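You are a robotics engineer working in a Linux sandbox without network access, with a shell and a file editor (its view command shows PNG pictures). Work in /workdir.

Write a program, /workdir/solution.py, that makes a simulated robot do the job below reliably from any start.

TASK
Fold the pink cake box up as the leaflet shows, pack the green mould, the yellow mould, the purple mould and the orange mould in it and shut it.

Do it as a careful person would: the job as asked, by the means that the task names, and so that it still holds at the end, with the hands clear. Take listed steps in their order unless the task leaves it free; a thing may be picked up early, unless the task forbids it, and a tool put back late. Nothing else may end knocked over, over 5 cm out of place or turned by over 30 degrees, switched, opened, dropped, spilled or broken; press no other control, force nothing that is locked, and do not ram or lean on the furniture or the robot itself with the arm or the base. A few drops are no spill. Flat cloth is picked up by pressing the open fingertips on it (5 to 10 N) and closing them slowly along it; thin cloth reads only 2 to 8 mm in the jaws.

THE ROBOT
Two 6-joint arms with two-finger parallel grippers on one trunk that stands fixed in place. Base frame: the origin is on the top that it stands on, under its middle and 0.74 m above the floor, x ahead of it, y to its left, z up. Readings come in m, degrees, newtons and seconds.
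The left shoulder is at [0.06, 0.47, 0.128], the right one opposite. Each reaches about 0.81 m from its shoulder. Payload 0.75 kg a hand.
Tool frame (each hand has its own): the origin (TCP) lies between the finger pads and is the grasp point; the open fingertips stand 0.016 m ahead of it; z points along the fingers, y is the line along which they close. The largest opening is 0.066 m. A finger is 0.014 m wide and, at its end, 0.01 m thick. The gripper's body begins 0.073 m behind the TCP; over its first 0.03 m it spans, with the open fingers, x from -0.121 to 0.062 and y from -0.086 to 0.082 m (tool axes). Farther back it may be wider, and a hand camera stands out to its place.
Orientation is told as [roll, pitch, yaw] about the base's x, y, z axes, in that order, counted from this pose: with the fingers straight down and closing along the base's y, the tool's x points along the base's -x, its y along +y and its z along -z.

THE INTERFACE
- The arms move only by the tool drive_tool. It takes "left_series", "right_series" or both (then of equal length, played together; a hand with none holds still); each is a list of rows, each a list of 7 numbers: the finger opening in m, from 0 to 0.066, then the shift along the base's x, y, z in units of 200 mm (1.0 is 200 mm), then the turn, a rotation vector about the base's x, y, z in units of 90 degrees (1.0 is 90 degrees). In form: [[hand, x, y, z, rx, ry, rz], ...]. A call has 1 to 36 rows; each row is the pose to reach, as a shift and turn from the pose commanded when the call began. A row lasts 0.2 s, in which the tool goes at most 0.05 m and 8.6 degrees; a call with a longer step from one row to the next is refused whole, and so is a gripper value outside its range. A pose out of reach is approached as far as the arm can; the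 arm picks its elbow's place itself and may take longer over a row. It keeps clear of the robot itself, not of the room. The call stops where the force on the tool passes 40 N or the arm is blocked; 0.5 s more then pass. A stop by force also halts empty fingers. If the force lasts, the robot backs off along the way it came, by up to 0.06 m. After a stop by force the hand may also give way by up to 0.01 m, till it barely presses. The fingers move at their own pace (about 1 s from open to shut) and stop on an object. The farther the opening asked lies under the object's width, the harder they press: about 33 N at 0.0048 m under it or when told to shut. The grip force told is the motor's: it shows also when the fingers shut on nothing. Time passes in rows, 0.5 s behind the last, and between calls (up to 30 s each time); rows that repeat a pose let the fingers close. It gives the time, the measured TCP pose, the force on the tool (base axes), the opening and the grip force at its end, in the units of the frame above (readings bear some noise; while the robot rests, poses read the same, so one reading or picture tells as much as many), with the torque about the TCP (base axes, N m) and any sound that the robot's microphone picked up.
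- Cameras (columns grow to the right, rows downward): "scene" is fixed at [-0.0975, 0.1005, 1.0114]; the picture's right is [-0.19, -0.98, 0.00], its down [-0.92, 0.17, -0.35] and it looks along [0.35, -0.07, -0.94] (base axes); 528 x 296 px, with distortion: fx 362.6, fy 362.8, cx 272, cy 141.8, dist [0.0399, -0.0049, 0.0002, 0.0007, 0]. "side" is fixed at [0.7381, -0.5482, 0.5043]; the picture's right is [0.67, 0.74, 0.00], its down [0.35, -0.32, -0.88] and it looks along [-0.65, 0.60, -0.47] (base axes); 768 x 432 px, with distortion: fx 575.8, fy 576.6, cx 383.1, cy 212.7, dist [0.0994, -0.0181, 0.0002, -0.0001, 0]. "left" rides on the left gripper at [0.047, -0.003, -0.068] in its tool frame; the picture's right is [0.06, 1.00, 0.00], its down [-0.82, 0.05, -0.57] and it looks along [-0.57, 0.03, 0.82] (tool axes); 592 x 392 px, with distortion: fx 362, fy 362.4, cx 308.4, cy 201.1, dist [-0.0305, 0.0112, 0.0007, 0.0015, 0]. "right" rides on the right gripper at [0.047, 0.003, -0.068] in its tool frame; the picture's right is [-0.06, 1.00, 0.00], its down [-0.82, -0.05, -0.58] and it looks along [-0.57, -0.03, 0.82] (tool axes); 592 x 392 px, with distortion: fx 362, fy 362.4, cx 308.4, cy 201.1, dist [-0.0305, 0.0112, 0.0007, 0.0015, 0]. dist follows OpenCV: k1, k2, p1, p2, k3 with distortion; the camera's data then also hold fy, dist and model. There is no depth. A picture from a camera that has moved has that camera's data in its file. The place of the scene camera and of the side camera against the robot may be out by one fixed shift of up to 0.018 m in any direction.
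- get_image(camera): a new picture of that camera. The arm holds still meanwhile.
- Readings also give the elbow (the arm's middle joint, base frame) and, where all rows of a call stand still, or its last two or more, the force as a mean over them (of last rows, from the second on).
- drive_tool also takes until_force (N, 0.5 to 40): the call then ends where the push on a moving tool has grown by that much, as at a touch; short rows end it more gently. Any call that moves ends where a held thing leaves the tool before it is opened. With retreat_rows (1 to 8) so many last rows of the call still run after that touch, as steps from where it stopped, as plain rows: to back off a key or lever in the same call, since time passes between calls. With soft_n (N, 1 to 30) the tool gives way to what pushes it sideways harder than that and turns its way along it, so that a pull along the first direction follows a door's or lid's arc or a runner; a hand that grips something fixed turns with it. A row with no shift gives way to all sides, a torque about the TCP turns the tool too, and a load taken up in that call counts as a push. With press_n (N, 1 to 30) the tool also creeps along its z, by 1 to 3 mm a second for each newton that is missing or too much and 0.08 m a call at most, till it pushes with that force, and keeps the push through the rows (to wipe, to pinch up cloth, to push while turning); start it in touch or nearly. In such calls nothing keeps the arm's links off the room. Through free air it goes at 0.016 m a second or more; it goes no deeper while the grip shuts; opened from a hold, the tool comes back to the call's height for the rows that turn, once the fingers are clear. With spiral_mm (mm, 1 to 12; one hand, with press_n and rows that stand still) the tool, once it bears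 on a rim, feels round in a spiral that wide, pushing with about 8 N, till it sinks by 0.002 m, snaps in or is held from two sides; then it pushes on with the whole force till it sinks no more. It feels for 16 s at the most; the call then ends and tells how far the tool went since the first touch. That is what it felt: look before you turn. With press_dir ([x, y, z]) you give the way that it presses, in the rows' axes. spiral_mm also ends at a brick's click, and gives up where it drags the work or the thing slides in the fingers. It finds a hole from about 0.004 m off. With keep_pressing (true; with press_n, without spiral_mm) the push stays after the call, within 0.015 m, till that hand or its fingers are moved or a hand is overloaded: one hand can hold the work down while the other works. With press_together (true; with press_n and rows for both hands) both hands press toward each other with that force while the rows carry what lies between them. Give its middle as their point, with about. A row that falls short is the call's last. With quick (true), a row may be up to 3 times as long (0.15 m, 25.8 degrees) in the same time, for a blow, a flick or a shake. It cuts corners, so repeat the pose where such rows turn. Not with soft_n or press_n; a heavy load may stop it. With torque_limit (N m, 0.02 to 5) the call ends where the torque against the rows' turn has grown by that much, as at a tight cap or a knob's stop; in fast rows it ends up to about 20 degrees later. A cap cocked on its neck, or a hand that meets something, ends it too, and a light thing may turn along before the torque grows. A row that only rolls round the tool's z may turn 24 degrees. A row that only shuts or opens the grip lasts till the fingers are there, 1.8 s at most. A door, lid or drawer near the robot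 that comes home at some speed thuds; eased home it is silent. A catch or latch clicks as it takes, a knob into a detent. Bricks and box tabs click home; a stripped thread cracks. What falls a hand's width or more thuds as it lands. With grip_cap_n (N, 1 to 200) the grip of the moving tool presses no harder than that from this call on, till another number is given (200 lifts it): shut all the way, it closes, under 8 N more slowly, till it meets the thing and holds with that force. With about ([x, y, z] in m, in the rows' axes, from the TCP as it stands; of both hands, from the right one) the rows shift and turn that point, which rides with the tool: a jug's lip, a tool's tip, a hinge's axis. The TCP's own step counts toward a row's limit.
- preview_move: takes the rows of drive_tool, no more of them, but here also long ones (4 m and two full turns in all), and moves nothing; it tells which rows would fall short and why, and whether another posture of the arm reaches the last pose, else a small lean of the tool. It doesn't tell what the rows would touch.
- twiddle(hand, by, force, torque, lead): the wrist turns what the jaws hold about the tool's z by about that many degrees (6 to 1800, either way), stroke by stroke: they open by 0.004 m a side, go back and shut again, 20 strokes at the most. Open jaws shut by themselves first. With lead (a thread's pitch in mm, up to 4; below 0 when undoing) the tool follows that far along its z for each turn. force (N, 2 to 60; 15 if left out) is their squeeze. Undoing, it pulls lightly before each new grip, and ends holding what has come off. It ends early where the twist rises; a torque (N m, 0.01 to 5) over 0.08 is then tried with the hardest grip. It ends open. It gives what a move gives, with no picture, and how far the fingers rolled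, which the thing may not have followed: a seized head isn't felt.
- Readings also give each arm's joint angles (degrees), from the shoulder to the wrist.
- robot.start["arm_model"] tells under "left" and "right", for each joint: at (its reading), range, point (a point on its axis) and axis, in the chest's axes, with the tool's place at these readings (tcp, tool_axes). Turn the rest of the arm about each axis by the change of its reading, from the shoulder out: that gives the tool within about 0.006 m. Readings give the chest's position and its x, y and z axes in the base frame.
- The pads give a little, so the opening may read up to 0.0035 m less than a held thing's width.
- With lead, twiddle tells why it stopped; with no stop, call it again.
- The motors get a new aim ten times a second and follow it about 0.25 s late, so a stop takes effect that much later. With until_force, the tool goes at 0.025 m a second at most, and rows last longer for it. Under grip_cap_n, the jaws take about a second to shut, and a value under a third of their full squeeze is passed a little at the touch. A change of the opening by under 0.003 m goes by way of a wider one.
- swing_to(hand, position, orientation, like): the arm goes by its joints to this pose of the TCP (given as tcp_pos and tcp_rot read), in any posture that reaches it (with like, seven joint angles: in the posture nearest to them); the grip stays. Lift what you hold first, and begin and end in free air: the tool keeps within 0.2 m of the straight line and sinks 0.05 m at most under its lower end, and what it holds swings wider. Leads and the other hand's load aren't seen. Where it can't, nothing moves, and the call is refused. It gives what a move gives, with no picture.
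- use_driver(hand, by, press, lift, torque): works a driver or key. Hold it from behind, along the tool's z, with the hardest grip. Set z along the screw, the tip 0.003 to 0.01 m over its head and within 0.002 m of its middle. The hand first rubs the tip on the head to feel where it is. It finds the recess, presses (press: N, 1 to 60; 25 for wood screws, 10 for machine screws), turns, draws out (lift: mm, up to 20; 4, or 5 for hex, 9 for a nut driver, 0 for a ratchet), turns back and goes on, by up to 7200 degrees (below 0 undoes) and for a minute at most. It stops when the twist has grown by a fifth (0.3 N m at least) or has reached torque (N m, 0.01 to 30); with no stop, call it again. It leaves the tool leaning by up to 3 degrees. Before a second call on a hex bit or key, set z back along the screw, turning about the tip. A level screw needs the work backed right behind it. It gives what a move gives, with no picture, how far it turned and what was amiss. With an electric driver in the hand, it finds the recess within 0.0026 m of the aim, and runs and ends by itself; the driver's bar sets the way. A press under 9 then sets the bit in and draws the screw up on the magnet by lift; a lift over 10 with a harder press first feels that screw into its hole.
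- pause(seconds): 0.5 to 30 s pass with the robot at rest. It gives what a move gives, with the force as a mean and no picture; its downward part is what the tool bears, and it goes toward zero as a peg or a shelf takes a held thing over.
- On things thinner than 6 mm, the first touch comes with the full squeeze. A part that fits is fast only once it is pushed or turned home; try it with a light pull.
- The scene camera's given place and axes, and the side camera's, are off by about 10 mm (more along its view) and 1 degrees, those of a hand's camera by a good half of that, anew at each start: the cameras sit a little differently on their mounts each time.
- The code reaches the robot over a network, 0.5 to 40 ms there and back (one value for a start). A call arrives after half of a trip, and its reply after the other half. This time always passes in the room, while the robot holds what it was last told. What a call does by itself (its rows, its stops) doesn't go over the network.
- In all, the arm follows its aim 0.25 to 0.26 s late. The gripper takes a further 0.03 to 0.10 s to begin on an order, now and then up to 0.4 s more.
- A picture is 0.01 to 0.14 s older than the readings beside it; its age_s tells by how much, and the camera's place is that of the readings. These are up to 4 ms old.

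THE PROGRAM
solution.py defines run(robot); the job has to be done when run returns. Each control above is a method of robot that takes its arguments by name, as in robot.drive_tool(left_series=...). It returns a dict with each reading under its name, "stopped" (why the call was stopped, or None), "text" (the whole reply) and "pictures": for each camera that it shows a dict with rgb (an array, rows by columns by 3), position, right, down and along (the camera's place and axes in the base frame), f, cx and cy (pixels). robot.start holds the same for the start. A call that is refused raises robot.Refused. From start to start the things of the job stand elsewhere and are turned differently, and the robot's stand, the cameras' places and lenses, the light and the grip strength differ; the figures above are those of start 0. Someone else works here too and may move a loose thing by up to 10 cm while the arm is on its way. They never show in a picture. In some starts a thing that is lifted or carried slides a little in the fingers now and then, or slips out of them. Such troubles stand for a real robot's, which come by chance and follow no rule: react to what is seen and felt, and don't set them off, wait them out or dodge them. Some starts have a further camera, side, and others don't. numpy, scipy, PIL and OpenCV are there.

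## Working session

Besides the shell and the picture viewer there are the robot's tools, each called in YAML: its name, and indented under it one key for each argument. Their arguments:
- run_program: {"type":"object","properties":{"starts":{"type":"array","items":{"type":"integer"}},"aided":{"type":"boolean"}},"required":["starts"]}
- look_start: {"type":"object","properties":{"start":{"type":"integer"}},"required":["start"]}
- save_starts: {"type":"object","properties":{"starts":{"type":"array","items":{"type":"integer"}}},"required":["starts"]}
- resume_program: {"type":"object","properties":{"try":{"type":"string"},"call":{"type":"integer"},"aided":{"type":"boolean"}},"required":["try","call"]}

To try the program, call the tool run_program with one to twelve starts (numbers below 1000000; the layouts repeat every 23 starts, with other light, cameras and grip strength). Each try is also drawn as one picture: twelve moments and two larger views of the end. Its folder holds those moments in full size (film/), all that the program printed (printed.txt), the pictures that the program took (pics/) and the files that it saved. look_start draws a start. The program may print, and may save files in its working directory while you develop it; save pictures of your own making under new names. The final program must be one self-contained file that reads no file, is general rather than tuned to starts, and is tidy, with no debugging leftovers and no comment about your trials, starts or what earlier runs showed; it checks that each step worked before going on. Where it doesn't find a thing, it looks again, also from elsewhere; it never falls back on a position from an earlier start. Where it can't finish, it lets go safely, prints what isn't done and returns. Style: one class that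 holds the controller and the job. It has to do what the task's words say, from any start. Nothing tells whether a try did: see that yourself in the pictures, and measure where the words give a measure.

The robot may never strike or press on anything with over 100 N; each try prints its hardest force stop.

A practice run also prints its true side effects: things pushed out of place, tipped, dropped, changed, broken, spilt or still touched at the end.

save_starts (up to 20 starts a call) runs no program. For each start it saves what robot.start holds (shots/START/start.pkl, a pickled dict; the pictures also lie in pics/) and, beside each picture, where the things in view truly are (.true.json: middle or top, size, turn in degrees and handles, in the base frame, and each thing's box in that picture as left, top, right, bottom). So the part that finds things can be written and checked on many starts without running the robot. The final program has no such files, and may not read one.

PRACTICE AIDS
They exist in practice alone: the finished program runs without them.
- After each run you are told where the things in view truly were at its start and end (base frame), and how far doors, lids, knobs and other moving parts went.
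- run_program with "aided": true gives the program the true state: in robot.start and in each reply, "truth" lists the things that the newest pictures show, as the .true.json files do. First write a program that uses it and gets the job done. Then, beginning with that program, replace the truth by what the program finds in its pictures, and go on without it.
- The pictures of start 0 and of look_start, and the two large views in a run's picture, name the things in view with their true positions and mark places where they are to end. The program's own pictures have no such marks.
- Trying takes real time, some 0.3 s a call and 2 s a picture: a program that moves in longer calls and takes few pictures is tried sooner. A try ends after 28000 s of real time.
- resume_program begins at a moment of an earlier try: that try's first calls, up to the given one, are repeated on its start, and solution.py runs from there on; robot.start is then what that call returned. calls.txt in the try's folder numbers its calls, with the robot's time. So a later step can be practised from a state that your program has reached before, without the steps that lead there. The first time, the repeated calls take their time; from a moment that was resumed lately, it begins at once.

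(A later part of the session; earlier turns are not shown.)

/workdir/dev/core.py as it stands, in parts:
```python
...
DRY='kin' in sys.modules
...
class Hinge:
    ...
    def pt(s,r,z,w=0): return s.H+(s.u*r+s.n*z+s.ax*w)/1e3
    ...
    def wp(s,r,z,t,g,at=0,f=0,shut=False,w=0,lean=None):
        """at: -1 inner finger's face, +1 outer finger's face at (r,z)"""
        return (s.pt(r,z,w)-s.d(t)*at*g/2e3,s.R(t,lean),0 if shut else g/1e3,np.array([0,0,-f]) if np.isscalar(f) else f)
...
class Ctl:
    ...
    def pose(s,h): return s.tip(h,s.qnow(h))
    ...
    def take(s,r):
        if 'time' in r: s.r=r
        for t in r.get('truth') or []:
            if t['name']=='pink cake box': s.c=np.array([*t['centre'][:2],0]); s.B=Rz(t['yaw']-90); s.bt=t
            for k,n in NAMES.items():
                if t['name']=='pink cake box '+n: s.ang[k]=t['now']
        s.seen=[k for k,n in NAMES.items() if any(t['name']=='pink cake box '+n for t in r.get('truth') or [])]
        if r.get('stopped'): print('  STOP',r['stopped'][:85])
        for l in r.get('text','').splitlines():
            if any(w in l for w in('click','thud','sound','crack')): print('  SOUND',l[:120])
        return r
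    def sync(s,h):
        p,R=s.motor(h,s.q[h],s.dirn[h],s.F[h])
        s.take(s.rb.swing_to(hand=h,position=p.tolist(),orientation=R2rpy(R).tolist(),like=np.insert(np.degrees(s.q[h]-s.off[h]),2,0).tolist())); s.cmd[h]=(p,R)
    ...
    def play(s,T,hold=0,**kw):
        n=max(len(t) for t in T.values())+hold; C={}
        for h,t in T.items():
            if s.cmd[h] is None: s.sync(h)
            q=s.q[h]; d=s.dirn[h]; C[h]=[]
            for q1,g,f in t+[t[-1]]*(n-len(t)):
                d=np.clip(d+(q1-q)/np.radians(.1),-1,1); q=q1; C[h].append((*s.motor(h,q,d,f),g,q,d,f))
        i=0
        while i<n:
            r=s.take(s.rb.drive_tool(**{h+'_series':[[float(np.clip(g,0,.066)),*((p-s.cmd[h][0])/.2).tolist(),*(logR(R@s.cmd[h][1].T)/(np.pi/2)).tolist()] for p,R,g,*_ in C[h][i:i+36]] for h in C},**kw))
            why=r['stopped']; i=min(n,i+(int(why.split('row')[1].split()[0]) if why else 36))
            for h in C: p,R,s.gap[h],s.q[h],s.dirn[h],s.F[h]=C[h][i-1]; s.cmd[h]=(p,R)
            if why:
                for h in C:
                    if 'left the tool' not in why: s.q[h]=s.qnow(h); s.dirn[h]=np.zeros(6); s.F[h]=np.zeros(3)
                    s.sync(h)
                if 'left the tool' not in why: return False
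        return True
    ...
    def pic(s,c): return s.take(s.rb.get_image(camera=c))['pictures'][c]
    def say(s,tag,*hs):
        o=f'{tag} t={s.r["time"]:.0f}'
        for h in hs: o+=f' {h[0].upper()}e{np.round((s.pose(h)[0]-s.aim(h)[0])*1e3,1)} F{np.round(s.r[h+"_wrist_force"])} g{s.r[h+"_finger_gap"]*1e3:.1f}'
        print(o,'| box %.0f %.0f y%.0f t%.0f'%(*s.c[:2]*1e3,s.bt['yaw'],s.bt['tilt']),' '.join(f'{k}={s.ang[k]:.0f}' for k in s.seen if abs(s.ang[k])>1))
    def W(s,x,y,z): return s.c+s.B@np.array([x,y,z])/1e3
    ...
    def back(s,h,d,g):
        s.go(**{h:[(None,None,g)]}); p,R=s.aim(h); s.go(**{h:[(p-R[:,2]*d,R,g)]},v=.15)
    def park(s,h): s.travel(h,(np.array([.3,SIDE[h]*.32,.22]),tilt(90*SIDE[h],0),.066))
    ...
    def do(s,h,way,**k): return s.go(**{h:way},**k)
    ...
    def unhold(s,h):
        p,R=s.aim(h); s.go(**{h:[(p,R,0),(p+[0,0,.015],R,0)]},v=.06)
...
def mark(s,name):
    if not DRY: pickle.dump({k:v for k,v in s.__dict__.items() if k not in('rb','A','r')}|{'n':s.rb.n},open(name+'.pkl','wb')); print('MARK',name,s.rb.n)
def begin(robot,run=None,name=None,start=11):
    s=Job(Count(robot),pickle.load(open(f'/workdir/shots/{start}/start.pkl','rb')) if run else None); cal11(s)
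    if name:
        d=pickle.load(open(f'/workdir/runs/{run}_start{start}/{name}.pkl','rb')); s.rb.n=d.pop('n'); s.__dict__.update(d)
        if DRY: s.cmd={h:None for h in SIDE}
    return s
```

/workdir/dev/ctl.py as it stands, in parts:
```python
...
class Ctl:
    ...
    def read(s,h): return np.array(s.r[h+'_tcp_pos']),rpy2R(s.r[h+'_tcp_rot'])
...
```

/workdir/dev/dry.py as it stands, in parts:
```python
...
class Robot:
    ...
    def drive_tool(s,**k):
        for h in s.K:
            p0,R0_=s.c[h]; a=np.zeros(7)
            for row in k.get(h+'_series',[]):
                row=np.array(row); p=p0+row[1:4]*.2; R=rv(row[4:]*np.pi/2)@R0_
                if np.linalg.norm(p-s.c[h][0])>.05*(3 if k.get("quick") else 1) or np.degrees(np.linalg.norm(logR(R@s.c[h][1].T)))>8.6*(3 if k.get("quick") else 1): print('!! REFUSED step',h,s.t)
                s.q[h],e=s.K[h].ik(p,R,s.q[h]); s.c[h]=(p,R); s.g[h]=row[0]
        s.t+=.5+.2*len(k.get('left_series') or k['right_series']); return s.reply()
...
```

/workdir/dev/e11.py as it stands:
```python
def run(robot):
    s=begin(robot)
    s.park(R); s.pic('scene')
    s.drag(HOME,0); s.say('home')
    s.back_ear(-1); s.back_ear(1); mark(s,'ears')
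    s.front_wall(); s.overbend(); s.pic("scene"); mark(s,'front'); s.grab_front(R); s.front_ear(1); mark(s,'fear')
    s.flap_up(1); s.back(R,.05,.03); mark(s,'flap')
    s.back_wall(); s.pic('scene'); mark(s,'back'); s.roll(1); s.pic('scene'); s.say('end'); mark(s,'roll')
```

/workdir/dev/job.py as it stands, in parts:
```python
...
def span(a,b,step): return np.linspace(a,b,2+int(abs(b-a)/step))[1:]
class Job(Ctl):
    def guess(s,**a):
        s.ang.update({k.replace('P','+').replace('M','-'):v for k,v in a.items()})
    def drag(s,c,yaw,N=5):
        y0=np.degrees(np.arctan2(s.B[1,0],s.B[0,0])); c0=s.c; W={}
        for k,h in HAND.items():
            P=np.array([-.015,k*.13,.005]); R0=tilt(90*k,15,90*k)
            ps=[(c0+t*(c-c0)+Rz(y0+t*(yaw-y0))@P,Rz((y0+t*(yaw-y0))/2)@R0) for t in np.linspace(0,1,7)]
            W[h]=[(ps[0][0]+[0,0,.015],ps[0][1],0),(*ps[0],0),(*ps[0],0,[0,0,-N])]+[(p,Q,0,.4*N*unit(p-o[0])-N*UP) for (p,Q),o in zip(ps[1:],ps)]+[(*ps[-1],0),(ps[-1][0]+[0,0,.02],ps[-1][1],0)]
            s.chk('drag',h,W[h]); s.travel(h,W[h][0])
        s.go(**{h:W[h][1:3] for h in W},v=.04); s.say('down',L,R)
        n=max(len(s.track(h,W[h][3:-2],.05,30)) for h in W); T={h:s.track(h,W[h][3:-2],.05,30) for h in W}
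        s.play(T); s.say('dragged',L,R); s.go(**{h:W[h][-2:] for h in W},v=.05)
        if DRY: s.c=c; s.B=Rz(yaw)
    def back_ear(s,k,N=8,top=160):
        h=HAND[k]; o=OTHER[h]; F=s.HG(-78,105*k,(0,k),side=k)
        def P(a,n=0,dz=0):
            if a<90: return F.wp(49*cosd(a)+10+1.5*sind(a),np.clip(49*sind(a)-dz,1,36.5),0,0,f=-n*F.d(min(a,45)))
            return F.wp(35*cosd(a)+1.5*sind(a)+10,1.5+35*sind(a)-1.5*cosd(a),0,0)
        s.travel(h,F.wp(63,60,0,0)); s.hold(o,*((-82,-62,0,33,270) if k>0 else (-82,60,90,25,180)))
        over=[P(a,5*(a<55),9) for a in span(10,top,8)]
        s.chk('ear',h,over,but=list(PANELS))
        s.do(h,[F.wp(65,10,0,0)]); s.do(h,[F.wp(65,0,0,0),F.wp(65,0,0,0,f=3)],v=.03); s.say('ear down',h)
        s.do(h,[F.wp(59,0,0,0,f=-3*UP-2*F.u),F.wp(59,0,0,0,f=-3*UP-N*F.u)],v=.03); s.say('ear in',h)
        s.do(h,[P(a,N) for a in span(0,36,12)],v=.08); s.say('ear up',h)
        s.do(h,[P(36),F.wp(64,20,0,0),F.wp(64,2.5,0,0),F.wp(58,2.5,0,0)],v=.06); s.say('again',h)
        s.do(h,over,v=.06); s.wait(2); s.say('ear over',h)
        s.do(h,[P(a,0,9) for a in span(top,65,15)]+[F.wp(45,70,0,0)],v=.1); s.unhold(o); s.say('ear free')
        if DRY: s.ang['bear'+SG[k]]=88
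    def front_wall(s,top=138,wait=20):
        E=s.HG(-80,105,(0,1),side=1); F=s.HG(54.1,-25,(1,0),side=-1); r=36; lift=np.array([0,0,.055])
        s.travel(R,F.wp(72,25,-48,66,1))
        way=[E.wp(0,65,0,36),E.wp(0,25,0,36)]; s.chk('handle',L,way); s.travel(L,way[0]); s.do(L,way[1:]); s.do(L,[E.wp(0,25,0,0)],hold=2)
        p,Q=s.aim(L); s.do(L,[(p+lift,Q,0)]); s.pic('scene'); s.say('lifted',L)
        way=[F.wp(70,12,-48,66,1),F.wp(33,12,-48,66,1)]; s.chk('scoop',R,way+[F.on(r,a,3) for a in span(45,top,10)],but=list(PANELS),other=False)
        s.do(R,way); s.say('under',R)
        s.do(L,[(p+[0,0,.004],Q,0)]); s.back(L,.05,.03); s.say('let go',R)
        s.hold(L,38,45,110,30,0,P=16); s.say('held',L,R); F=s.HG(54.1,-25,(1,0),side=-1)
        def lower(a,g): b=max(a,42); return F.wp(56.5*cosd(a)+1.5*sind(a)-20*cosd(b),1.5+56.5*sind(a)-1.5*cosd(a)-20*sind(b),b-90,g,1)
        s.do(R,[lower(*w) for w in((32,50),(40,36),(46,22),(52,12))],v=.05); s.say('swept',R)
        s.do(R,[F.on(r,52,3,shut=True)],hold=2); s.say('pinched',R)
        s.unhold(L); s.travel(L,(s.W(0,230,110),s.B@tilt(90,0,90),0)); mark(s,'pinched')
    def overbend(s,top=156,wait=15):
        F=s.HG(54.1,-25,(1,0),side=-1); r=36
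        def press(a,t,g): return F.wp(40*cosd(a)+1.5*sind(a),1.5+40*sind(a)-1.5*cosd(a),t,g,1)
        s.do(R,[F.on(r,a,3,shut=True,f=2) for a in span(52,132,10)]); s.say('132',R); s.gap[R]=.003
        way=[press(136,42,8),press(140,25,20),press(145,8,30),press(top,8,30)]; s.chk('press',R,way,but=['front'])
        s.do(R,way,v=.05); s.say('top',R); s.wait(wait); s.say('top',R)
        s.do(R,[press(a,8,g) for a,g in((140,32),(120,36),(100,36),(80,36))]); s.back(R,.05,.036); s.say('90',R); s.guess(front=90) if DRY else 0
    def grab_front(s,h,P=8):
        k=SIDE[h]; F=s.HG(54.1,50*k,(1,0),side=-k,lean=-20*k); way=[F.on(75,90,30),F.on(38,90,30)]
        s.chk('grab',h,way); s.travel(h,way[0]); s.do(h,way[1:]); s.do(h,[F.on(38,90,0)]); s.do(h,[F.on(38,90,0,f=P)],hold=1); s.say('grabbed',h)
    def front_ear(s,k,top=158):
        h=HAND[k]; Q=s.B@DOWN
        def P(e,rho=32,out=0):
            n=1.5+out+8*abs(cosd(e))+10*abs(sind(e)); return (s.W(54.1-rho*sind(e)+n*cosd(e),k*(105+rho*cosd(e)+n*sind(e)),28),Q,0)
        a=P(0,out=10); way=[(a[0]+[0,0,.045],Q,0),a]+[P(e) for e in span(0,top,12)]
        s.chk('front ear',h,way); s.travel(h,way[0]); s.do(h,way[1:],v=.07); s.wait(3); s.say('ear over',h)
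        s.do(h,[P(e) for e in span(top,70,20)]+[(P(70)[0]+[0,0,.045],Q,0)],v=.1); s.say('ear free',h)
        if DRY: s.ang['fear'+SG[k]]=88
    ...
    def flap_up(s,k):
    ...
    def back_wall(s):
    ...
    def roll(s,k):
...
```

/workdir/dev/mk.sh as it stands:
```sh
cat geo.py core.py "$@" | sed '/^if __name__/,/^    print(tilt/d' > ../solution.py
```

run_program:
  starts: [11]
  aided: true

```text
start 11: the program ran to its end; ended at 205 s after 101 calls; force stops 1, the hardest at 44 N; side effects: none; picture: runs/031_start11/film.png
truly, at the start (base frame, m): pink cake box middle [0.222, -0.118, 0.002], turned 89.0 degrees; mould middle [0.07, 0.339, 0.02], turned -129.0 degrees; pink cake box inside top [0.218, -0.118, 0.003], turned 89.0 degrees; mould middle [0.017, 0.274, 0.02], turned -122.0 degrees; mould middle [0.135, 0.286, 0.02], turned -115.0 degrees; mould middle [0.083, 0.221, 0.02], turned -108.0 degrees; pink cake box left inner wall middle [0.218, -0.317, 0.002], turned to 0.0 degrees (shut 90.0, open 0.0); pink cake box left front ear middle [0.3, -0.248, 0.002], turned to -0.0 degrees (shut 90.0, open 0.0); pink cake box left wall top middle [0.218, -0.286, 0.002], turned to 0.0 degrees (shut 90.0, open 0.0); pink cake box left outer wall middle [0.219, -0.255, 0.002], turned to -0.0 degrees (shut 90.0, open 0.0); small white board middle [0.076, 0.28, 0.005], turned -129.0 degrees; pink cake box right inner wall middle [0.226, 0.08, 0.002], turned to 0.0 degrees (shut 90.0, open 0.0); pink cake box left back ear middle [0.139, -0.245, 0.002], turned to 0.0 degrees (shut 90.0, open 0.0); pink cake box right wall top middle [0.225, 0.05, 0.002], turned to 0.0 degrees (shut 90.0, open 0.0); pink cake box front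 wall middle [0.304, -0.12, 0.002], turned to -0.0 degrees (shut 90.0, open 0.0); pink cake box right front ear middle [0.305, 0.009, 0.002], turned to -0.0 degrees (shut 90.0, open 0.0)
truly, at the end (base frame, m): pink cake box middle [0.253, -0.139, 0.002], turned 89.0 degrees; mould middle [0.07, 0.339, 0.02], turned -129.0 degrees; pink cake box inside top [0.249, -0.139, 0.003], turned 89.0 degrees; mould middle [0.017, 0.274, 0.02], turned -122.0 degrees; mould middle [0.135, 0.286, 0.02], turned -115.0 degrees; mould middle [0.083, 0.221, 0.02], turned -108.0 degrees; pink cake box back wall middle [0.171, -0.138, 0.002], turned to -0.0 degrees (shut 90.0, open 0.0); pink cake box left outer wall middle [0.252, -0.275, 0.002], turned to 0.0 degrees (shut 90.0, open 0.0); pink cake box left back ear middle [0.171, -0.266, 0.004], turned to 6.1 degrees (shut 90.0, open 0.0); pink cake box front wall middle [0.335, -0.14, 0.002], turned to 0.1 degrees (shut 90.0, open 0.0); pink cake box left wall top middle [0.251, -0.306, 0.002], turned to 0.4 degrees (shut 90.0, open 0.0); pink cake box left front ear middle [0.332, -0.268, 0.002], turned to 0.0 degrees (shut 90.0, open 0.0); pink cake box right outer wall middle [0.255, -0.002, 0.002], turned to 0.0 degrees (shut 90.0, open 0.0); pink cake box lid middle [0.091, -0.137, 0.002], turned to 0.0 degrees (shut 90.0, open 0.0); pink cake box right front ear middle [0.336, -0.011, 0.002], turned to 0.0 degrees (shut 90.0, open 0.0); pink cake box right wall top middle [0.256, 0.029, 0.002], turned to 0.6 degrees (shut 90.0, open 0.0)
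truly, parts that move: pink cake box left inner wall turns from 90 (shut) to 0 (open) degrees: 0 at the start, 0 to 0 on the way, -0 at the end; pink cake box left front ear turns from 90 (shut) to 0 (open) degrees: -0 at the start, -0 to -0 on the way, 0 at the end; pink cake box left wall top turns from 90 (shut) to 0 (open) degrees: 0 at the start, 0 to 0.4 on the way, 0.4 at the end; pink cake box left outer wall turns from 90 (shut) to 0 (open) degrees: -0 at the start, -0 to -0 on the way, 0 at the end; pink cake box right inner wall turns from 90 (shut) to 0 (open) degrees: 0 at the start, 0 to 0 on the way, -0 at the end; pink cake box left back ear turns from 90 (shut) to 0 (open) degrees: 0 at the start, 0 to 6.1 on the way, 6.1 at the end; pink cake box right wall top turns from 90 (shut) to 0 (open) degrees: 0 at the start, 0 to 0.6 on the way, 0.6 at the end; pink cake box front wall turns from 90 (shut) to 0 (open) degrees: -0 at the start, -0 to 0.1 on the way, 0.1 at the end
89 t0 
MARK pinched 50
132 t=97 Re[-1.9 -1.5 -3.5] F[0. 0. 4.] g0.0 | box 254 -138 y89 t0 bear-=6
top t=100 Re[ 1.   0.  -0.1] F[1. 1. 2.] g30.4 | box 254 -138 y89 t0 bear-=6
top t=115 Re[-0.5 -1.2 -1.8] F[ 0. -1.  2.] g30.4 | box 254 -138 y89 t0 bear-=6
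90 t=118 Re[-1.5 -0.7  1.4] F[ 1.  1. -5.] g35.4 | box 254 -138 y89 t0 bear-=6
MARK front 57
grabbed t=126 Re[-4.8 -5.  -8.8] F[-0. -0.  2.] g0.0 | box 254 -138 y89 t0 bear-=6
ear over t=138 Le[ -0.5 -10.6  33.4] F[-3.  6.  1.] g0.0 | box 254 -138 y89 t0 bear-=6
ear free t=140 Le[ -3.4 -12.   33. ] F[-1.  1. -5.] g0.0 | box 254 -138 y89 t0 bear-=6
MARK fear 65
lifted t=144 Re[ 0.4 -0.9 -0.3] F[ 0.  0. -5.] g0.0 | box 254 -138 y89 t0 
under t=147 Le[ -2.1 -12.5  31.4] F[-4.  6.  1.] g0.0 Re[ -7.5  -7.2 -11.3] F[-1.  1.  3.] g0.0 | box 254 -138 y89 t0 bear-=6
pushed t=152 Le[ -3.4 -11.3  33.4] F[-7. 13. -2.] g0.0 Re[ -7.9  -8.3 -12.8] F[-1.  1.  2.] g0.0 | box 254 -138 y89 t0 bear-=6
free t=155 Le[ -4.3 -11.3  32.1] F[-2.  1. -4.] g0.0 | box 254 -138 y89 t0 bear-=6
MARK flap 74
    swing right (29, 3, 'table')
ear t=167 Re[ 0.6 -2.2 -2.6] F[-2.  2.  0.] g0.2 | box 254 -138 y89 t0 bear-=6
swing t=169 Re[-0.3  2.1  0.7] F[-2. -0. -5.] g0.2 | box 254 -138 y89 t0 bear-=6
swing t=170 Re[ 0.4 -0.5 -0.6] F[-3. -6. -1.] g0.2 | box 254 -138 y89 t0 bear-=6
swing t=171 Re[-0.2 -0.5  0.4] F[-5. -4. -0.] g0.2 | box 254 -138 y89 t0 bear-=6
swing t=173 Re[ 0.8 -0.   0.3] F[-7. -4.  1.] g0.2 | box 254 -138 y89 t0 bear-=6
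90 t=174 Re[ 5.1 -1.3 -8.6] F[-7. -4.  2.] g0.2 | box 254 -138 y89 t0 bear-=6
shifted t=186 Re[ 3.3  2.  -8.1] F[-2. -0.  3.] g0.2 | box 253 -139 y89 t0 bear-=6
held t=188 Re[ 3.4  1.9 -8.3] F[-2. -1.  3.] g0.2 | box 253 -139 y89 t0 bear-=6
MARK back 90
    roll left (13, -11, 'hand')
mid t=194 Le[ -5.8 -11.6  32.8] F[-8. 16. -4.] g64.6 | box 253 -139 y89 t0 bear-=6
over t=196 Le[ -6.4 -12.1  33.7] F[-10.  19.  -4.] g64.6 | box 253 -139 y89 t0 bear-=6
30 t=197 Le[-11.  -16.6  34.9] F[ 1. -3.  4.] g43.6 | box 253 -139 y89 t0 bear-=6
60 t=199 Le[ -5.1 -11.7  31.7] F[ 12. -23.   1.] g28.7 | box 253 -139 y89 t0 bear-=6
90 t=200 Le[ -4.4 -11.3  31.1] F[ 12. -21.   0.] g10.3 | box 253 -139 y89 t0 bear-=6
squeezed t=201 Le[ -3.9 -10.7  31. ] F[  5. -10.  -2.] g0.0 | box 253 -139 y89 t0 bear-=6
opened t=204 Le[ -4.3 -10.   31.2] F[-5. 11. -2.] g29.7 | box 253 -139 y89 t0 bear-=6
away t=206 Le[ -6.3 -11.5  23.9] F[-0.  1.  0.] g29.7 | box 253 -139 y89 t0 bear-=6
end t=206 | box 253 -139 y89 t0 bear-=6
MARK roll 101
```

```bash
cd /workdir; head -26 runs/031_start11/printed.txt | cut -c1-220; sed -n 8,22p runs/031_start11/calls.txt | cut -c1-260; grep -h -A3 'ear in' runs/02[4-6]_start11/printed.txt | cut -c1-160
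```

```text
down t=11 Le[-2.9 -0.3 -0.3] F[ 2. -3.  9.] g0.2 Re[-0.1 -0.2 -0.2] F[ 1. -5. 15.] g0.1 | box 222 -118 y89 t0 
dragged t=13 Le[-1.2 -0.4  0.4] F[-6. 11.  6.] g0.2 Re[-1.7  3.5  0.7] F[-8.  2.  9.] g0.1 | box 252 -148 y89 t0 
home t=14 | box 253 -148 y89 t0 
ear down t=27 Re[ 0.9 -1.4  1.1] F[ 0. -1. 17.] g0.1 | box 253 -148 y89 t0 
  STOP stopped in row 3 (right hand): the force on the tool passed its limit at 44 N (the re
ear in t=29 Re[-0.   0.1 -0. ] F[0. 1. 3.] g0.1 | box 253 -149 y89 t0 
ear up t=31 Re[1.2 9.7 1.7] F[ 1. -2. -4.] g0.1 | box 253 -149 y89 t0 
again t=33 Re[-0.5 -4.8 -1.4] F[ -4. -14.  10.] g0.1 | box 253 -149 y89 t0 
ear over t=40 Re[-0.3  1.5 -0.2] F[-1. -5.  1.] g0.1 | box 254 -138 y89 t0 bear-=6
ear free t=44 | box 254 -138 y89 t0 bear-=6
ear down t=52 Le[  7.8 -15.   29.1] F[ 0. -2.  3.] g0.2 | box 254 -138 y89 t0 bear-=6
ear in t=53 Le[  3.4 -28.9  33.6] F[-2. 12. -1.] g0.2 | box 254 -138 y89 t0 bear-=6
ear up t=55 Le[  4.2 -27.8  35.4] F[-2. 14. -0.] g0.2 | box 254 -138 y89 t0 bear-=6
again t=57 Le[  5.7 -16.5  33.1] F[-4. 11. -1.] g0.2 | box 254 -138 y89 t0 bear-=6
ear over t=64 Le[  7.9 -19.5  32. ] F[-5. 16. -1.] g0.2 | box 254 -138 y89 t0 bear-=6
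ear free t=67 | box 253 -138 y89 t0 bear-=6
MARK ears 34
lifted t=77 Le[  5.7 -19.6  30.4] F[ 0.  1. -5.] g0.1 | box 253 -138 y89 t0 
under t=78 Re[ 1.1 -0.3 -0. ] F[11.  7. -4.] g65.8 | box 253 -138 y89 t0 
let go t=82 Re[ 0.6 -0.1  0.1] F[ 9.  7. -4.] g65.8 | box 253 -138 y89 t0 
    hold left (30, 1, 'hand')
held t=86 Le[-0.1  2.4 -0.2] F[ 1. -2.  4.] g0.0 Re[0.  0.7 0.6] F[ 8.  5. -3.] g65.8 | box 253 -138 y89 t0 
swept t=88 Re[ 5.9 -4.4 -0.6] F[13.  6. -4.] g11.8 | box 253 -138 y89 t0 
pinched t=89 Re[ 5.8 -3.2 -0.5] F[-8. -6.  1.] g0.0 | box 253 -138 y89 t0 
MARK pinched 50
132 t=97 Re[-1.9 -1.5 -3.5] F[0. 0. 4.] g0.0 | box 254 -138 y89 t0 bear-=6
8 12.6 s drive_tool
9 14.0 s drive_tool
10 18.1 s drive_tool
11 23.3 s drive_tool
12 24.8 s drive_tool
13 26.3 s drive_tool
14 27.4 s drive_tool
15 28.7 s drive_tool
16 29.4 s swing_to
17 31.0 s drive_tool
18 32.9 s drive_tool
19 37.3 s drive_tool
20 39.8 s pause
21 42.1 s drive_tool
22 43.6 s drive_tool
ear in t=27 Re[-0.1 -2.6  0.8] F[ -8. -22.  24.] g0.1 | box 247 -135 y90 t0 
ear over t=35 Re[1.2 0.3 0.6] F[ 0. -6.  1.] g0.1 | box 248 -131 y90 t0 bear-=14
ear free t=39 | box 248 -134 y90 t0 bear-=14
ear in t=48 Le[ 1.6 -1.4  0.6] F[-5. 21.  2.] g0.2 | box 248 -134 y90 t0 bear-=14
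ear over t=56 Le[ 1.  -1.4  1.1] F[-2. 12.  0.] g0.2 | box 249 -134 y90 t0 bear+=163 bear-=14
ear free t=60 | box 248 -134 y90 t0 bear+=93 bear-=14
lifted t=71 Le[-2.2 -0.3 -4.7] F[-0. -2. -9.] g2.0 | box 249 -131 y91 t6 lid=-15 bear+=84
--
ear in t=26 Re[-0.3 -1.5 -0. ] F[-10. -21.  21.] g0.1 | box 252 -148 y90 t0 
ear up t=28 Re[ 1.4  2.4 -0.4] F[ 0. -9. -2.] g0.1 | box 252 -147 y90 t0 bear-=33
again t=30 Re[ 0.8  0.2 -0.3] F[-3. -5.  0.] g0.1 | box 252 -147 y90 t0 bear-=11
ear over t=36 Re[1.8 0.7 0.2] F[-2. -6.  2.] g0.1 | box 252 -147 y90 t0 bear-=159
--
ear in t=50 Le[ 2.7 -0.9  1. ] F[-3. 18.  5.] g0.0 | box 253 -148 y90 t0 bear-=89
ear up t=51 Le[ 2.6 -0.2 -2.4] F[-2. 19.  2.] g0.0 | box 253 -148 y90 t0 bear+=30 bear-=89
again t=53 Le[0.5 2.5 0.4] F[-3. 11.  0.] g0.0 | box 253 -148 y90 t0 bear+=10 bear-=89
ear over t=60 Le[ 0.9 -1.   2. ] F[-3. 13.  1.] g0.0 | box 253 -148 y90 t0 bear+=157 bear-=89
```

```bash
cd /workdir/dev; python3 - <<'E'
s=open('job.py').read()
old=s[s.index("        s.do(h,[F.wp(65,10,0,0)]); s.do(h,[F.wp(65,0,0,0)"):s.index("        s.do(h,[P(a,N) for a in span(0,36,12)]")]
new="""        s.do(h,[F.wp(66,8,0,0)]); s.do(h,[F.wp(66,-3,0,0)],v=.03); s.say('ear down',h); F.H[2]=0 if DRY else s.pose(h)[0][2]
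        s.do(h,[F.wp(66,.3,0,0),F.wp(56,.3,0,0)],v=.03); s.say('ear at',h)
        if not DRY: F.H+=F.u*((s.pose(h)[0]-F.pt(59,0))@F.u); print(F.H-s.W(-78,105*k,0))
        over=[P(a,5*(a<55),9) for a in span(10,top,8)]
        s.do(h,[F.wp(59,1,0,0,f=-N*F.u)],v=.03); s.say('ear in',h)
"""
s=s.replace(old,new)
s=s.replace("s.unhold(o); s.say('ear free')\n","s.unhold(o); s.say('ear free'); s.need('bear'+SG[k],70)\n")
s=s.replace("    def guess(s","    def need(s,n,a):\n        if not DRY and s.ang[n]<a: raise SystemExit(n+' failed')\n    def guess(s")
s=s.replace("s.say('pinched',R)\n","s.say('pinched',R); s.need('front',30)\n")
open('job.py','w').write(s)
s=open('core.py').read()
s=s.replace("if 'left the tool' not in why: return False","if 'left the tool' not in why: s.cmd={h:None for h in SIDE}; raise SystemExit('stop')")
open('core.py','w').write(s)
E
sh mk.sh job.py e11.py; python3 dry.py | grep -v ' t=' | tail -2
```

```text
    roll left (36, 2, 'fear+')
198.39999999999992 97
```

run_program:
  starts: [11]
  aided: true

```text
start 11: the program crashed; ended at 43 s after 22 calls; force stops 0; side effects: none; picture: runs/032_start11/film.png
truly, at the start (base frame, m): pink cake box middle [0.222, -0.118, 0.002], turned 89.0 degrees; mould middle [0.07, 0.339, 0.02], turned -129.0 degrees; pink cake box inside top [0.218, -0.118, 0.003], turned 89.0 degrees; mould middle [0.017, 0.274, 0.02], turned -122.0 degrees; mould middle [0.135, 0.286, 0.02], turned -115.0 degrees; mould middle [0.083, 0.221, 0.02], turned -108.0 degrees; pink cake box left inner wall middle [0.218, -0.317, 0.002], turned to 0.0 degrees (shut 90.0, open 0.0); pink cake box left front ear middle [0.3, -0.248, 0.002], turned to -0.0 degrees (shut 90.0, open 0.0); pink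 cake box left wall top middle [0.218, -0.286, 0.002], turned to 0.0 degrees (shut 90.0, open 0.0); pink cake box left outer wall middle [0.219, -0.255, 0.002], turned to -0.0 degrees (shut 90.0, open 0.0); small white board middle [0.076, 0.28, 0.005], turned -129.0 degrees; pink cake box right inner wall middle [0.226, 0.08, 0.002], turned to 0.0 degrees (shut 90.0, open 0.0); pink cake box left back ear middle [0.139, -0.245, 0.002], turned to 0.0 degrees (shut 90.0, open 0.0); pink cake box right wall top middle [0.225, 0.05, 0.002], turned to 0.0 degrees (shut 90.0, open 0.0); pink cake box front wall middle [0.304, -0.12, 0.002], turned to -0.0 degrees (shut 90.0, open 0.0); pink cake box right front ear middle [0.305, 0.009, 0.002], turned to -0.0 degrees (shut 90.0, open 0.0)
truly, at the end (base frame, m): pink cake box middle [0.251, -0.148, 0.002], turned 90.0 degrees; mould middle [0.07, 0.339, 0.02], turned -129.0 degrees; pink cake box inside top [0.247, -0.148, 0.003], turned 90.0 degrees; mould middle [0.017, 0.274, 0.02], turned -122.0 degrees; mould middle [0.135, 0.286, 0.02], turned -115.0 degrees; mould middle [0.083, 0.221, 0.02], turned -108.0 degrees; pink cake box right back ear middle [0.172, -0.019, 0.002], turned to 0.1 degrees (shut 90.0, open 0.0); pink cake box back wall middle [0.169, -0.148, 0.002], turned to -0.0 degrees (shut 90.0, open 0.0); pink cake box left back ear middle [0.17, -0.276, 0.002], turned to 0.1 degrees (shut 90.0, open 0.0); pink cake box right lid wing middle [0.089, -0.03, 0.002], turned to 0.0 degrees (shut 90.0, open 0.0); pink cake box lid middle [0.089, -0.147, 0.002], turned to 0.1 degrees (shut 90.0, open 0.0); pink cake box right outer wall middle [0.252, -0.012, 0.002], turned to 0.0 degrees (shut 90.0, open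 0.0); pink cake box left outer wall middle [0.251, -0.285, 0.002], turned to -0.0 degrees (shut 90.0, open 0.0); pink cake box left wall top middle [0.25, -0.316, 0.002], turned to 0.4 degrees (shut 90.0, open 0.0); pink cake box left lid wing middle [0.088, -0.265, 0.002], turned to 0.1 degrees (shut 90.0, open 0.0); pink cake box left inner wall middle [0.25, -0.347, 0.002], turned to -0.0 degrees (shut 90.0, open 0.0)
truly, parts that move: pink cake box left inner wall turns from 90 (shut) to 0 (open) degrees: 0 at the start, 0 to 0 on the way, -0 at the end; pink cake box left front ear turns from 90 (shut) to 0 (open) degrees: -0 at the start, -0 to -0 on the way, 0 at the end; pink cake box left wall top turns from 90 (shut) to 0 (open) degrees: 0 at the start, 0 to 0.4 on the way, 0.4 at the end; pink cake box left outer wall turns from 90 (shut) to 0 (open) degrees: -0 at the start, -0 to -0 on the way, -0 at the end; pink cake box right inner wall turns from 90 (shut) to 0 (open) degrees: 0 at the start, 0 to 0 on the way, -0 at the end; pink cake box left back ear turns from 90 (shut) to 0 (open) degrees: 0 at the start, 0 to 0.1 on the way, 0.1 at the end; pink cake box right wall top turns from 90 (shut) to 0 (open) degrees: 0 at the start, 0 to 0.4 on the way, 0.4 at the end; pink cake box front wall turns from 90 (shut) to 0 (open) degrees: -0 at the start, -0 to -0 on the way, -0 at the end
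down t=11 Le[-1.1 -0.  -0.2] F[ 2. -4.  9.] g0.0 Re[ 0.   0.3 -0.1] F[ 2. -4. 14.] g0.1 | box 222 -118 y89 t0 
dragged t=13 Le[-0.9 -0.6  0.4] F[-6. 10.  6.] g0.0 Re[-0.6  2.9  0.7] F[-6.  3.  8.] g0.1 | box 251 -149 y90 t0 
home t=14 | box 251 -149 y90 t0 
ear down t=27 Re[-0.  -1.7  4.1] F[-2.  2.  8.] g0.1 | box 251 -149 y90 t0 
ear at t=28 Re[ 1.3 -0.7  4.3] F[-2. -6.  1.] g0.1 | box 251 -149 y90 t0 
[0.         0.00232694 0.00111845]
ear in t=29 Re[ 4.7 10.5  7.6] F[-1. -1. -4.] g0.1 | box 251 -149 y90 t0 
ear up t=30 Re[1.8 8.3 5.7] F[ 2. -1. -6.] g0.1 | box 251 -149 y90 t0 
again t=32 Re[1.2 0.2 3.8] F[-3. -6.  1.] g0.1 | box 251 -149 y90 t0 
ear over t=39 Re[2.1 0.7 4.4] F[-1. -5.  1.] g0.1 | box 251 -148 y90 t0 
ear free t=43 | box 251 -148 y90 t0 
bear- failed
```

```bash
cd /workdir/dev; cat ../runs/032_start11/calls.txt | sed -n 10,18p; cat > e12.py <<'E'
def run(robot):
    print(robot.start['text'][:1500])
    r=robot.drive_tool(right_series=[[0,0,0,0,0,0,0]]*2)
    print(r['text'][:300], [k for k in r])
E
cp e12.py ../solution.py
```

```text
10 18.0 s drive_tool
11 22.9 s drive_tool
12 24.5 s drive_tool
13 25.9 s drive_tool
14 26.8 s drive_tool
15 27.9 s drive_tool
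16 28.9 s drive_tool
17 30.2 s drive_tool
18 32.1 s drive_tool
```

resume_program:
  try: "032_start11"
  call: 14

```text
start 11: the program ran to its end; ended at 28 s after 1 calls; force stops 0; side effects: cake box back is still touched; picture: runs/033_start11/film.png
truly, at the start (base frame, m): pink cake box middle [0.222, -0.118, 0.002], turned 89.0 degrees; mould middle [0.07, 0.339, 0.02], turned -129.0 degrees; pink cake box inside top [0.218, -0.118, 0.003], turned 89.0 degrees; mould middle [0.017, 0.274, 0.02], turned -122.0 degrees; mould middle [0.135, 0.286, 0.02], turned -115.0 degrees; mould middle [0.083, 0.221, 0.02], turned -108.0 degrees; pink cake box left inner wall middle [0.218, -0.317, 0.002], turned to 0.0 degrees (shut 90.0, open 0.0); pink cake box left front ear middle [0.3, -0.248, 0.002], turned to -0.0 degrees (shut 90.0, open 0.0); pink cake box left wall top middle [0.218, -0.286, 0.002], turned to 0.0 degrees (shut 90.0, open 0.0); pink cake box left outer wall middle [0.219, -0.255, 0.002], turned to -0.0 degrees (shut 90.0, open 0.0); small white board middle [0.076, 0.28, 0.005], turned -129.0 degrees; pink cake box right inner wall middle [0.226, 0.08, 0.002], turned to 0.0 degrees (shut 90.0, open 0.0); pink cake box left back ear middle [0.139, -0.245, 0.002], turned to 0.0 degrees (shut 90.0, open 0.0); pink cake box right wall top middle [0.225, 0.05, 0.002], turned to 0.0 degrees (shut 90.0, open 0.0); pink cake box front wall middle [0.304, -0.12, 0.002], turned to -0.0 degrees (shut 90.0, open 0.0); pink cake box right front ear middle [0.305, 0.009, 0.002], turned to -0.0 degrees (shut 90.0, open 0.0)
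truly, at the end (base frame, m): pink cake box middle [0.251, -0.149, 0.002], turned 90.0 degrees; mould middle [0.07, 0.339, 0.02], turned -129.0 degrees; pink cake box inside top [0.247, -0.149, 0.003], turned 90.0 degrees; mould middle [0.017, 0.274, 0.02], turned -122.0 degrees; mould middle [0.135, 0.286, 0.02], turned -115.0 degrees; mould middle [0.083, 0.221, 0.02], turned -108.0 degrees; pink cake box left back ear middle [0.17, -0.277, 0.002], turned to 0.1 degrees (shut 90.0, open 0.0); pink cake box right back ear middle [0.172, -0.02, 0.002], turned to 0.1 degrees (shut 90.0, open 0.0); pink cake box back wall middle [0.169, -0.148, 0.002], turned to -0.0 degrees (shut 90.0, open 0.0); pink cake box left wall top middle [0.25, -0.316, 0.002], turned to 0.4 degrees (shut 90.0, open 0.0); pink cake box left inner wall middle [0.25, -0.347, 0.002], turned to -0.0 degrees (shut 90.0, open 0.0); pink cake box left outer wall middle [0.251, -0.285, 0.002], turned to -0.0 degrees (shut 90.0, open 0.0); pink cake box right lid wing middle [0.089, -0.03, 0.002], turned to 0.0 degrees (shut 90.0, open 0.0); pink cake box left lid wing middle [0.088, -0.265, 0.002], turned to 0.1 degrees (shut 90.0, open 0.0); pink cake box lid middle [0.089, -0.148, 0.002], turned to 0.1 degrees (shut 90.0, open 0.0); pink cake box right outer wall middle [0.252, -0.012, 0.002], turned to 0.0 degrees (shut 90.0, open 0.0)
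truly, parts that move: pink cake box left inner wall turns from 90 (shut) to 0 (open) degrees: 0 at the start, 0 to 0 on the way, -0 at the end; pink cake box left front ear turns from 90 (shut) to 0 (open) degrees: -0 at the start, -0 to -0 on the way, 0 at the end; pink cake box left wall top turns from 90 (shut) to 0 (open) degrees: 0 at the start, 0 to 0.4 on the way, 0.4 at the end; pink cake box left outer wall turns from 90 (shut) to 0 (open) degrees: -0 at the start, -0 to -0 on the way, -0 at the end; pink cake box right inner wall turns from 90 (shut) to 0 (open) degrees: 0 at the start, 0 to 0 on the way, -0 at the end; pink cake box left back ear turns from 90 (shut) to 0 (open) degrees: 0 at the start, 0 to 0.1 on the way, 0.1 at the end; pink cake box right wall top turns from 90 (shut) to 0 (open) degrees: 0 at the start, 0 to 0.4 on the way, 0.4 at the end; pink cake box front wall turns from 90 (shut) to 0 (open) degrees: -0 at the start, -0 to -0 on the way, -0 at the end
time: 26.8
left_tcp_pos: [0.1805, -0.0701, 0.0156]
left_tcp_rot: [2.3, 22.5, 92.9]
left_wrist_force: [0.7, -0.8, 15.0]
left_ft_torque: [-0.42, -0.11, 0.1]
left_finger_gap: 0.0
left_finger_force: 25.6
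left_joint angles: [75.0, 33.9, 0.0, 84.9, 10.7, 40.1, 160.5]
left_elbow: [0.1153, 0.2632, 0.3457]
right_tcp_pos: [0.1675, -0.3261, 0.016]
right_tcp_rot: [0.0, 2.9, -4.9]
right_wrist_force: [0.0, 0.6, 7.4]
right_ft_torque: [-0.13, 0.01, 0.0]
right_finger_gap: 0.0003
right_finger_force: 25.5
right_joint angles: [50.6, -15.3, 0.0, 151.7, 3.4, 45.3, 53.1]
right_elbow: [0.0453, -0.4873, 0.4304]
right hand out of reach, approached as far as the arm can: row 2 (row 2: the arm would meet the robot's body; short by 0.004 m and 0.0 degrees)
right joints allow a turn about the tool's z of: [0.0, -220.0]
chest position: [-0.0, -0.0001, 0.1281]
chest axes: [[1.0, 0.0, 0.0001], [0.0, 1.0, -0.0001], [-0.0001, 0.0001, 1.0]]
time: 27.7
left_tcp_pos: [0.1805, -0.0701, 0.0156]
left_tcp_rot: [2.3, 22.5, 92.9]
left_wrist_force: [1.0, -1.1, 15.4]
left_mean force: [0.53, -0.85, 15.07]
left_ft_torque: [-0.38, -0.09, 0.14]
left_finger_gap: 0.0
left_finger_force: 26.0
left_joint angles: [75.0, 33.9, 0.0, 84.8, 10.7, 40.1, 160.5] ['stopped', 'text', 'time', 'left_tcp_pos', 'left_tcp_rot', 'left_wrist_force', 'left_mean force', 'left_ft_torque', 'left_finger_gap', 'left_finger_force', 'left_joint angles', 'left_elbow', 'right_tcp_pos', 'right_tcp_rot', 'right_wrist_force', 'right_mean force', 'right_ft_torque', 'right_finger_gap', 'right_finger_force', 'right_joint angles', 'right_elbow', "right joints allow a turn about the tool's z of", 'chest position', 'chest axes', 'pictures']
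```

```bash
cd /workdir/dev; python3 - <<'E'
s=open('core.py').read()
s=s.replace("if any(w in l for w in('click','thud','sound','crack')): print('  SOUND',l[:120])","if any(w in l for w in('click','thud','sound','crack','out of reach')): print('  NOTE',l[:220].replace('approached as far as the arm can',''))")
s=s.replace("            if why:\n","            for h in C:\n                if h+' hand out of reach' in r.get('text',''): s.cmd[h]=s.cmd[h] if why else s.sync(h) or s.cmd[h]\n            if why:\n")
open('core.py','w').write(s)
E
cat > e11.py <<'E'
def run(robot):
    s=begin(robot)
    s.park(R); s.pic('scene')
    s.drag(np.array([.25,-.09,0]),0); s.say('home')
    s.back_ear(-1); s.back_ear(1); s.pic('scene'); s.drag(HOME,0); s.pic('scene'); mark(s,'ears')
    s.front_wall(); s.overbend(); s.pic("scene"); mark(s,'front'); s.grab_front(R); s.front_ear(1); mark(s,'fear')
    s.flap_up(1); s.back(R,.05,.03); mark(s,'flap')
    s.back_wall(); s.pic('scene'); mark(s,'back'); s.roll(1); s.pic('scene'); s.say('end'); mark(s,'roll')
E
sh mk.sh job.py e11.py; python3 dry.py | grep -v ' t='
```

```text
    drag left (39, 25, 'inner+')
    drag right (28, 25, 'outer-')
    hold left (18, 20, 'back')
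    ear right (38, 32, 'hand')
    hold right (43, 17, 'bear-')
    ear left (37, 17, 'hand')
    drag left (38, 5, 'hand')
    drag right (15, 21, 'bear-')
    handle left (26, 15, 'bear+')
    scoop right (14, 20, 'table')
    hold left (29, 1, 'hand')
    press right (39, 32, 'bear+')
    grab right (38, 14, 'front')
    front ear left (2, 1, 'fear+')
    flap left (22, 13, 'table')
    swing right (28, 3, 'table')
    hold left (22, 0, 'fear+')
    roll left (36, 2, 'fear+')
214.69999999999993 102
```

```bash
cd /workdir/dev; sed -i 's/for k,h in HAND.items():/for k,h in sorted(HAND.items()):/' job.py; sh mk.sh job.py e11.py; python3 dry.py | grep -v ' t=' | sed -n 6,9p
```

```text
    ear left (37, 17, 'hand')
    drag right (15, 21, 'bear-')
    drag left (38, 18, 'bear+')
    handle left (26, 15, 'bear+')
```

run_program:
  starts: [11]
  aided: true

```text
start 11: the program crashed; ended at 211 s after 97 calls; force stops 1, the hardest at 40 N; side effects: cake box flap is still touched; cake box left back ear is still touched; picture: runs/034_start11/film.png
truly, at the start (base frame, m): pink cake box middle [0.222, -0.118, 0.002], turned 89.0 degrees; mould middle [0.07, 0.339, 0.02], turned -129.0 degrees; pink cake box inside top [0.218, -0.118, 0.003], turned 89.0 degrees; mould middle [0.017, 0.274, 0.02], turned -122.0 degrees; mould middle [0.135, 0.286, 0.02], turned -115.0 degrees; mould middle [0.083, 0.221, 0.02], turned -108.0 degrees; pink cake box left inner wall middle [0.218, -0.317, 0.002], turned to 0.0 degrees (shut 90.0, open 0.0); pink cake box left front ear middle [0.3, -0.248, 0.002], turned to -0.0 degrees (shut 90.0, open 0.0); pink cake box left wall top middle [0.218, -0.286, 0.002], turned to 0.0 degrees (shut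 90.0, open 0.0); pink cake box left outer wall middle [0.219, -0.255, 0.002], turned to -0.0 degrees (shut 90.0, open 0.0); small white board middle [0.076, 0.28, 0.005], turned -129.0 degrees; pink cake box right inner wall middle [0.226, 0.08, 0.002], turned to 0.0 degrees (shut 90.0, open 0.0); pink cake box left back ear middle [0.139, -0.245, 0.002], turned to 0.0 degrees (shut 90.0, open 0.0); pink cake box right wall top middle [0.225, 0.05, 0.002], turned to 0.0 degrees (shut 90.0, open 0.0); pink cake box front wall middle [0.304, -0.12, 0.002], turned to -0.0 degrees (shut 90.0, open 0.0); pink cake box right front ear middle [0.305, 0.009, 0.002], turned to -0.0 degrees (shut 90.0, open 0.0)
truly, at the end (base frame, m): pink cake box middle [0.219, -0.102, 0.002], turned 90.0 degrees; mould middle [0.07, 0.339, 0.02], turned -129.0 degrees; pink cake box inside top [0.215, -0.102, 0.003], turned 90.0 degrees; mould middle [0.017, 0.274, 0.02], turned -122.0 degrees; mould middle [0.135, 0.286, 0.02], turned -115.0 degrees; mould middle [0.083, 0.221, 0.02], turned -108.0 degrees; pink cake box left back ear middle [0.189, -0.209, 0.027], turned to 84.1 degrees (shut 90.0, open 0.0); pink cake box left outer wall middle [0.218, -0.238, 0.002], turned to 0.1 degrees (shut 90.0, open 0.0); pink cake box right back ear middle [0.19, 0.004, 0.027], turned to 87.8 degrees (shut 90.0, open 0.0); pink cake box left wall top middle [0.218, -0.27, 0.002], turned to 0.7 degrees (shut 90.0, open 0.0); pink cake box right outer wall middle [0.22, 0.035, 0.002], turned to 0.0 degrees (shut 90.0, open 0.0); pink cake box back wall middle [0.166, -0.101, 0.03], turned to 92.5 degrees (shut 90.0, open 0.0); pink cake box left lid wing middle [0.115, -0.219, 0.045], turned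 to 0.4 degrees (shut 90.0, open 0.0); pink cake box left front ear middle [0.289, -0.231, 0.023], turned to 0.1 degrees (shut 90.0, open 0.0); pink cake box front wall middle [0.29, -0.102, 0.023], turned to 52.2 degrees (shut 90.0, open 0.0); pink cake box right front ear middle [0.29, 0.026, 0.022], turned to -1.3 degrees (shut 90.0, open 0.0)
truly, parts that move: pink cake box left inner wall turns from 90 (shut) to 0 (open) degrees: 0 at the start, 0 to 0.3 on the way, 0.3 at the end; pink cake box left front ear turns from 90 (shut) to 0 (open) degrees: -0 at the start, -0 to 0.1 on the way, 0.1 at the end; pink cake box left wall top turns from 90 (shut) to 0 (open) degrees: 0 at the start, 0 to 1.3 on the way, 0.7 at the end; pink cake box left outer wall turns from 90 (shut) to 0 (open) degrees: -0 at the start, -0.1 to 0.7 on the way, 0.1 at the end; pink cake box right inner wall turns from 90 (shut) to 0 (open) degrees: 0 at the start, 0 to 0.5 on the way, 0.5 at the end; pink cake box left back ear turns from 90 (shut) to 0 (open) degrees: 0 at the start, 0 to 157.5 on the way, 84.1 at the end; pink cake box right wall top turns from 90 (shut) to 0 (open) degrees: 0 at the start, 0 to 0.7 on the way, 0.7 at the end; pink cake box front wall turns from 90 (shut) to 0 (open) degrees: -0 at the start, -0 to 132.7 on the way, 52.2 at the end
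 t=104 Re[-0.1  0.4 -0.1] F[ 9.  6. -3.] g65.7 | box 252 -146 y89 t6 back=2 bear+=88
    hold left (30, 2, 'hand')
held t=108 Le[-4.4  0.5  0.6] F[  3. -10.  19.] g0.0 Re[ 0.9  0.1 -0.8] F[ 8.  4. -5.] g65.7 | box 251 -145 y87 t0 front=23 fear+=1 bear+=88
swept t=110 Re[ 4.4 -3.  -3.5] F[14.  7. -6.] g13.0 | box 247 -144 y85 t0 front=41 fear+=1 bear+=88
pinched t=111 Re[ 0.7 -2.6  0.4] F[-12.  -7.   6.] g3.1 | box 246 -143 y85 t0 front=46 fear+=1 bear+=88
MARK pinched 58
132 t=120 Re[-1.6  2.1  3.1] F[-2. -1. 13.] g2.6 | box 249 -139 y84 t0 front=133 bear-=87
top t=122 Re[ 1.7 -0.5  0.2] F[2. 1. 4.] g29.8 | box 190 -129 y80 t0 front=69 bear-=87
top t=138 Re[ 0.  -2.  -2.5] F[ 0. -0.  2.] g29.8 | box 188 -129 y80 t0 front=69 bear-=87
90 t=141 Re[1.4 0.1 2. ] F[-1.  0. -5.] g35.9 | box 202 -132 y82 t0 front=57 bear+=88
MARK front 65
grabbed t=148 Re[-5.1 -6.6 -7.8] F[-1.  1.  5.] g0.0 | box 202 -132 y82 t0 front=53 bear-=87
ear over t=160 Le[1.5 1.  1.5] F[-5. 15. -1.] g0.0 | box 204 -132 y81 t0 front=53 fear+=-1 bear+=88 bear-=87
ear free t=162 Le[2.  1.8 0.4] F[ 0. -0. -6.] g0.0 | box 204 -132 y81 t0 front=53 fear+=-1 bear+=88 bear-=87
MARK fear 73
lifted t=166 Re[ 1.3 -0.8  0.2] F[-0.  0. -6.] g0.0 | box 204 -132 y81 t0 front=53 fear+=-1 bear+=88 bear-=87
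under t=169 Le[ 1.7 -0.6 -1. ] F[-4.  6.  2.] g0.0 Re[ -6.   -9.8 -11.7] F[2. 1. 4.] g0.0 | box 204 -132 y81 t0 front=53 fear+=-1 bear+=88 bear-=87
pushed t=174 Le[ 0.3 -0.1  1.4] F[-4. 13. -0.] g0.0 Re[ -6.6 -10.2 -12.3] F[0. 1. 3.] g0.0 | box 204 -132 y81 t0 front=53 fear+=-1 bear+=88 bear-=87
free t=176 Le[0.3 1.4 0.6] F[ 0.  0. -5.] g0.0 | box 204 -132 y81 t0 front=53 fear+=-1 bear-=87
MARK flap 82
    swing right (26, 3, 'table')
ear t=191 Re[ 0.4  0.3 -2.6] F[-2.  2.  1.] g1.7 | box 206 -132 y82 t0 front=52 fear+=-1 bear+=88 bear-=91
swing t=192 Re[-1.2  0.4 -2.2] F[-2.  9. -8.] g1.8 | box 206 -132 y82 t0 front=52 back=18 fear+=-1 bear+=88 bear-=90
swing t=194 Re[-3.8  0.5 -1.9] F[ -5.  -0. -10.] g1.7 | box 208 -132 y83 t0 front=52 back=30 fear+=-1 bear+=88 bear-=91
swing t=195 Re[-5.4  1.1  1.6] F[-9. -8.  7.] g1.7 | box 209 -132 y83 t0 front=52 back=47 fear+=-1 bear+=88 bear-=90
swing t=196 Re[-3.8  1.5  5.4] F[ -8. -10.  18.] g1.7 | box 208 -131 y84 t0 front=52 back=66 fear+=-1 bear+=88 bear-=90
90 t=198 Re[ 4.4 -0.   1.7] F[-6. -7. 25.] g2.1 | box 207 -131 y84 t0 front=52 back=93 bear+=88 bear-=87
  STOP stopped in row 5 (right hand): the force on the tool passed its limit at 40 N (the re
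stop
```

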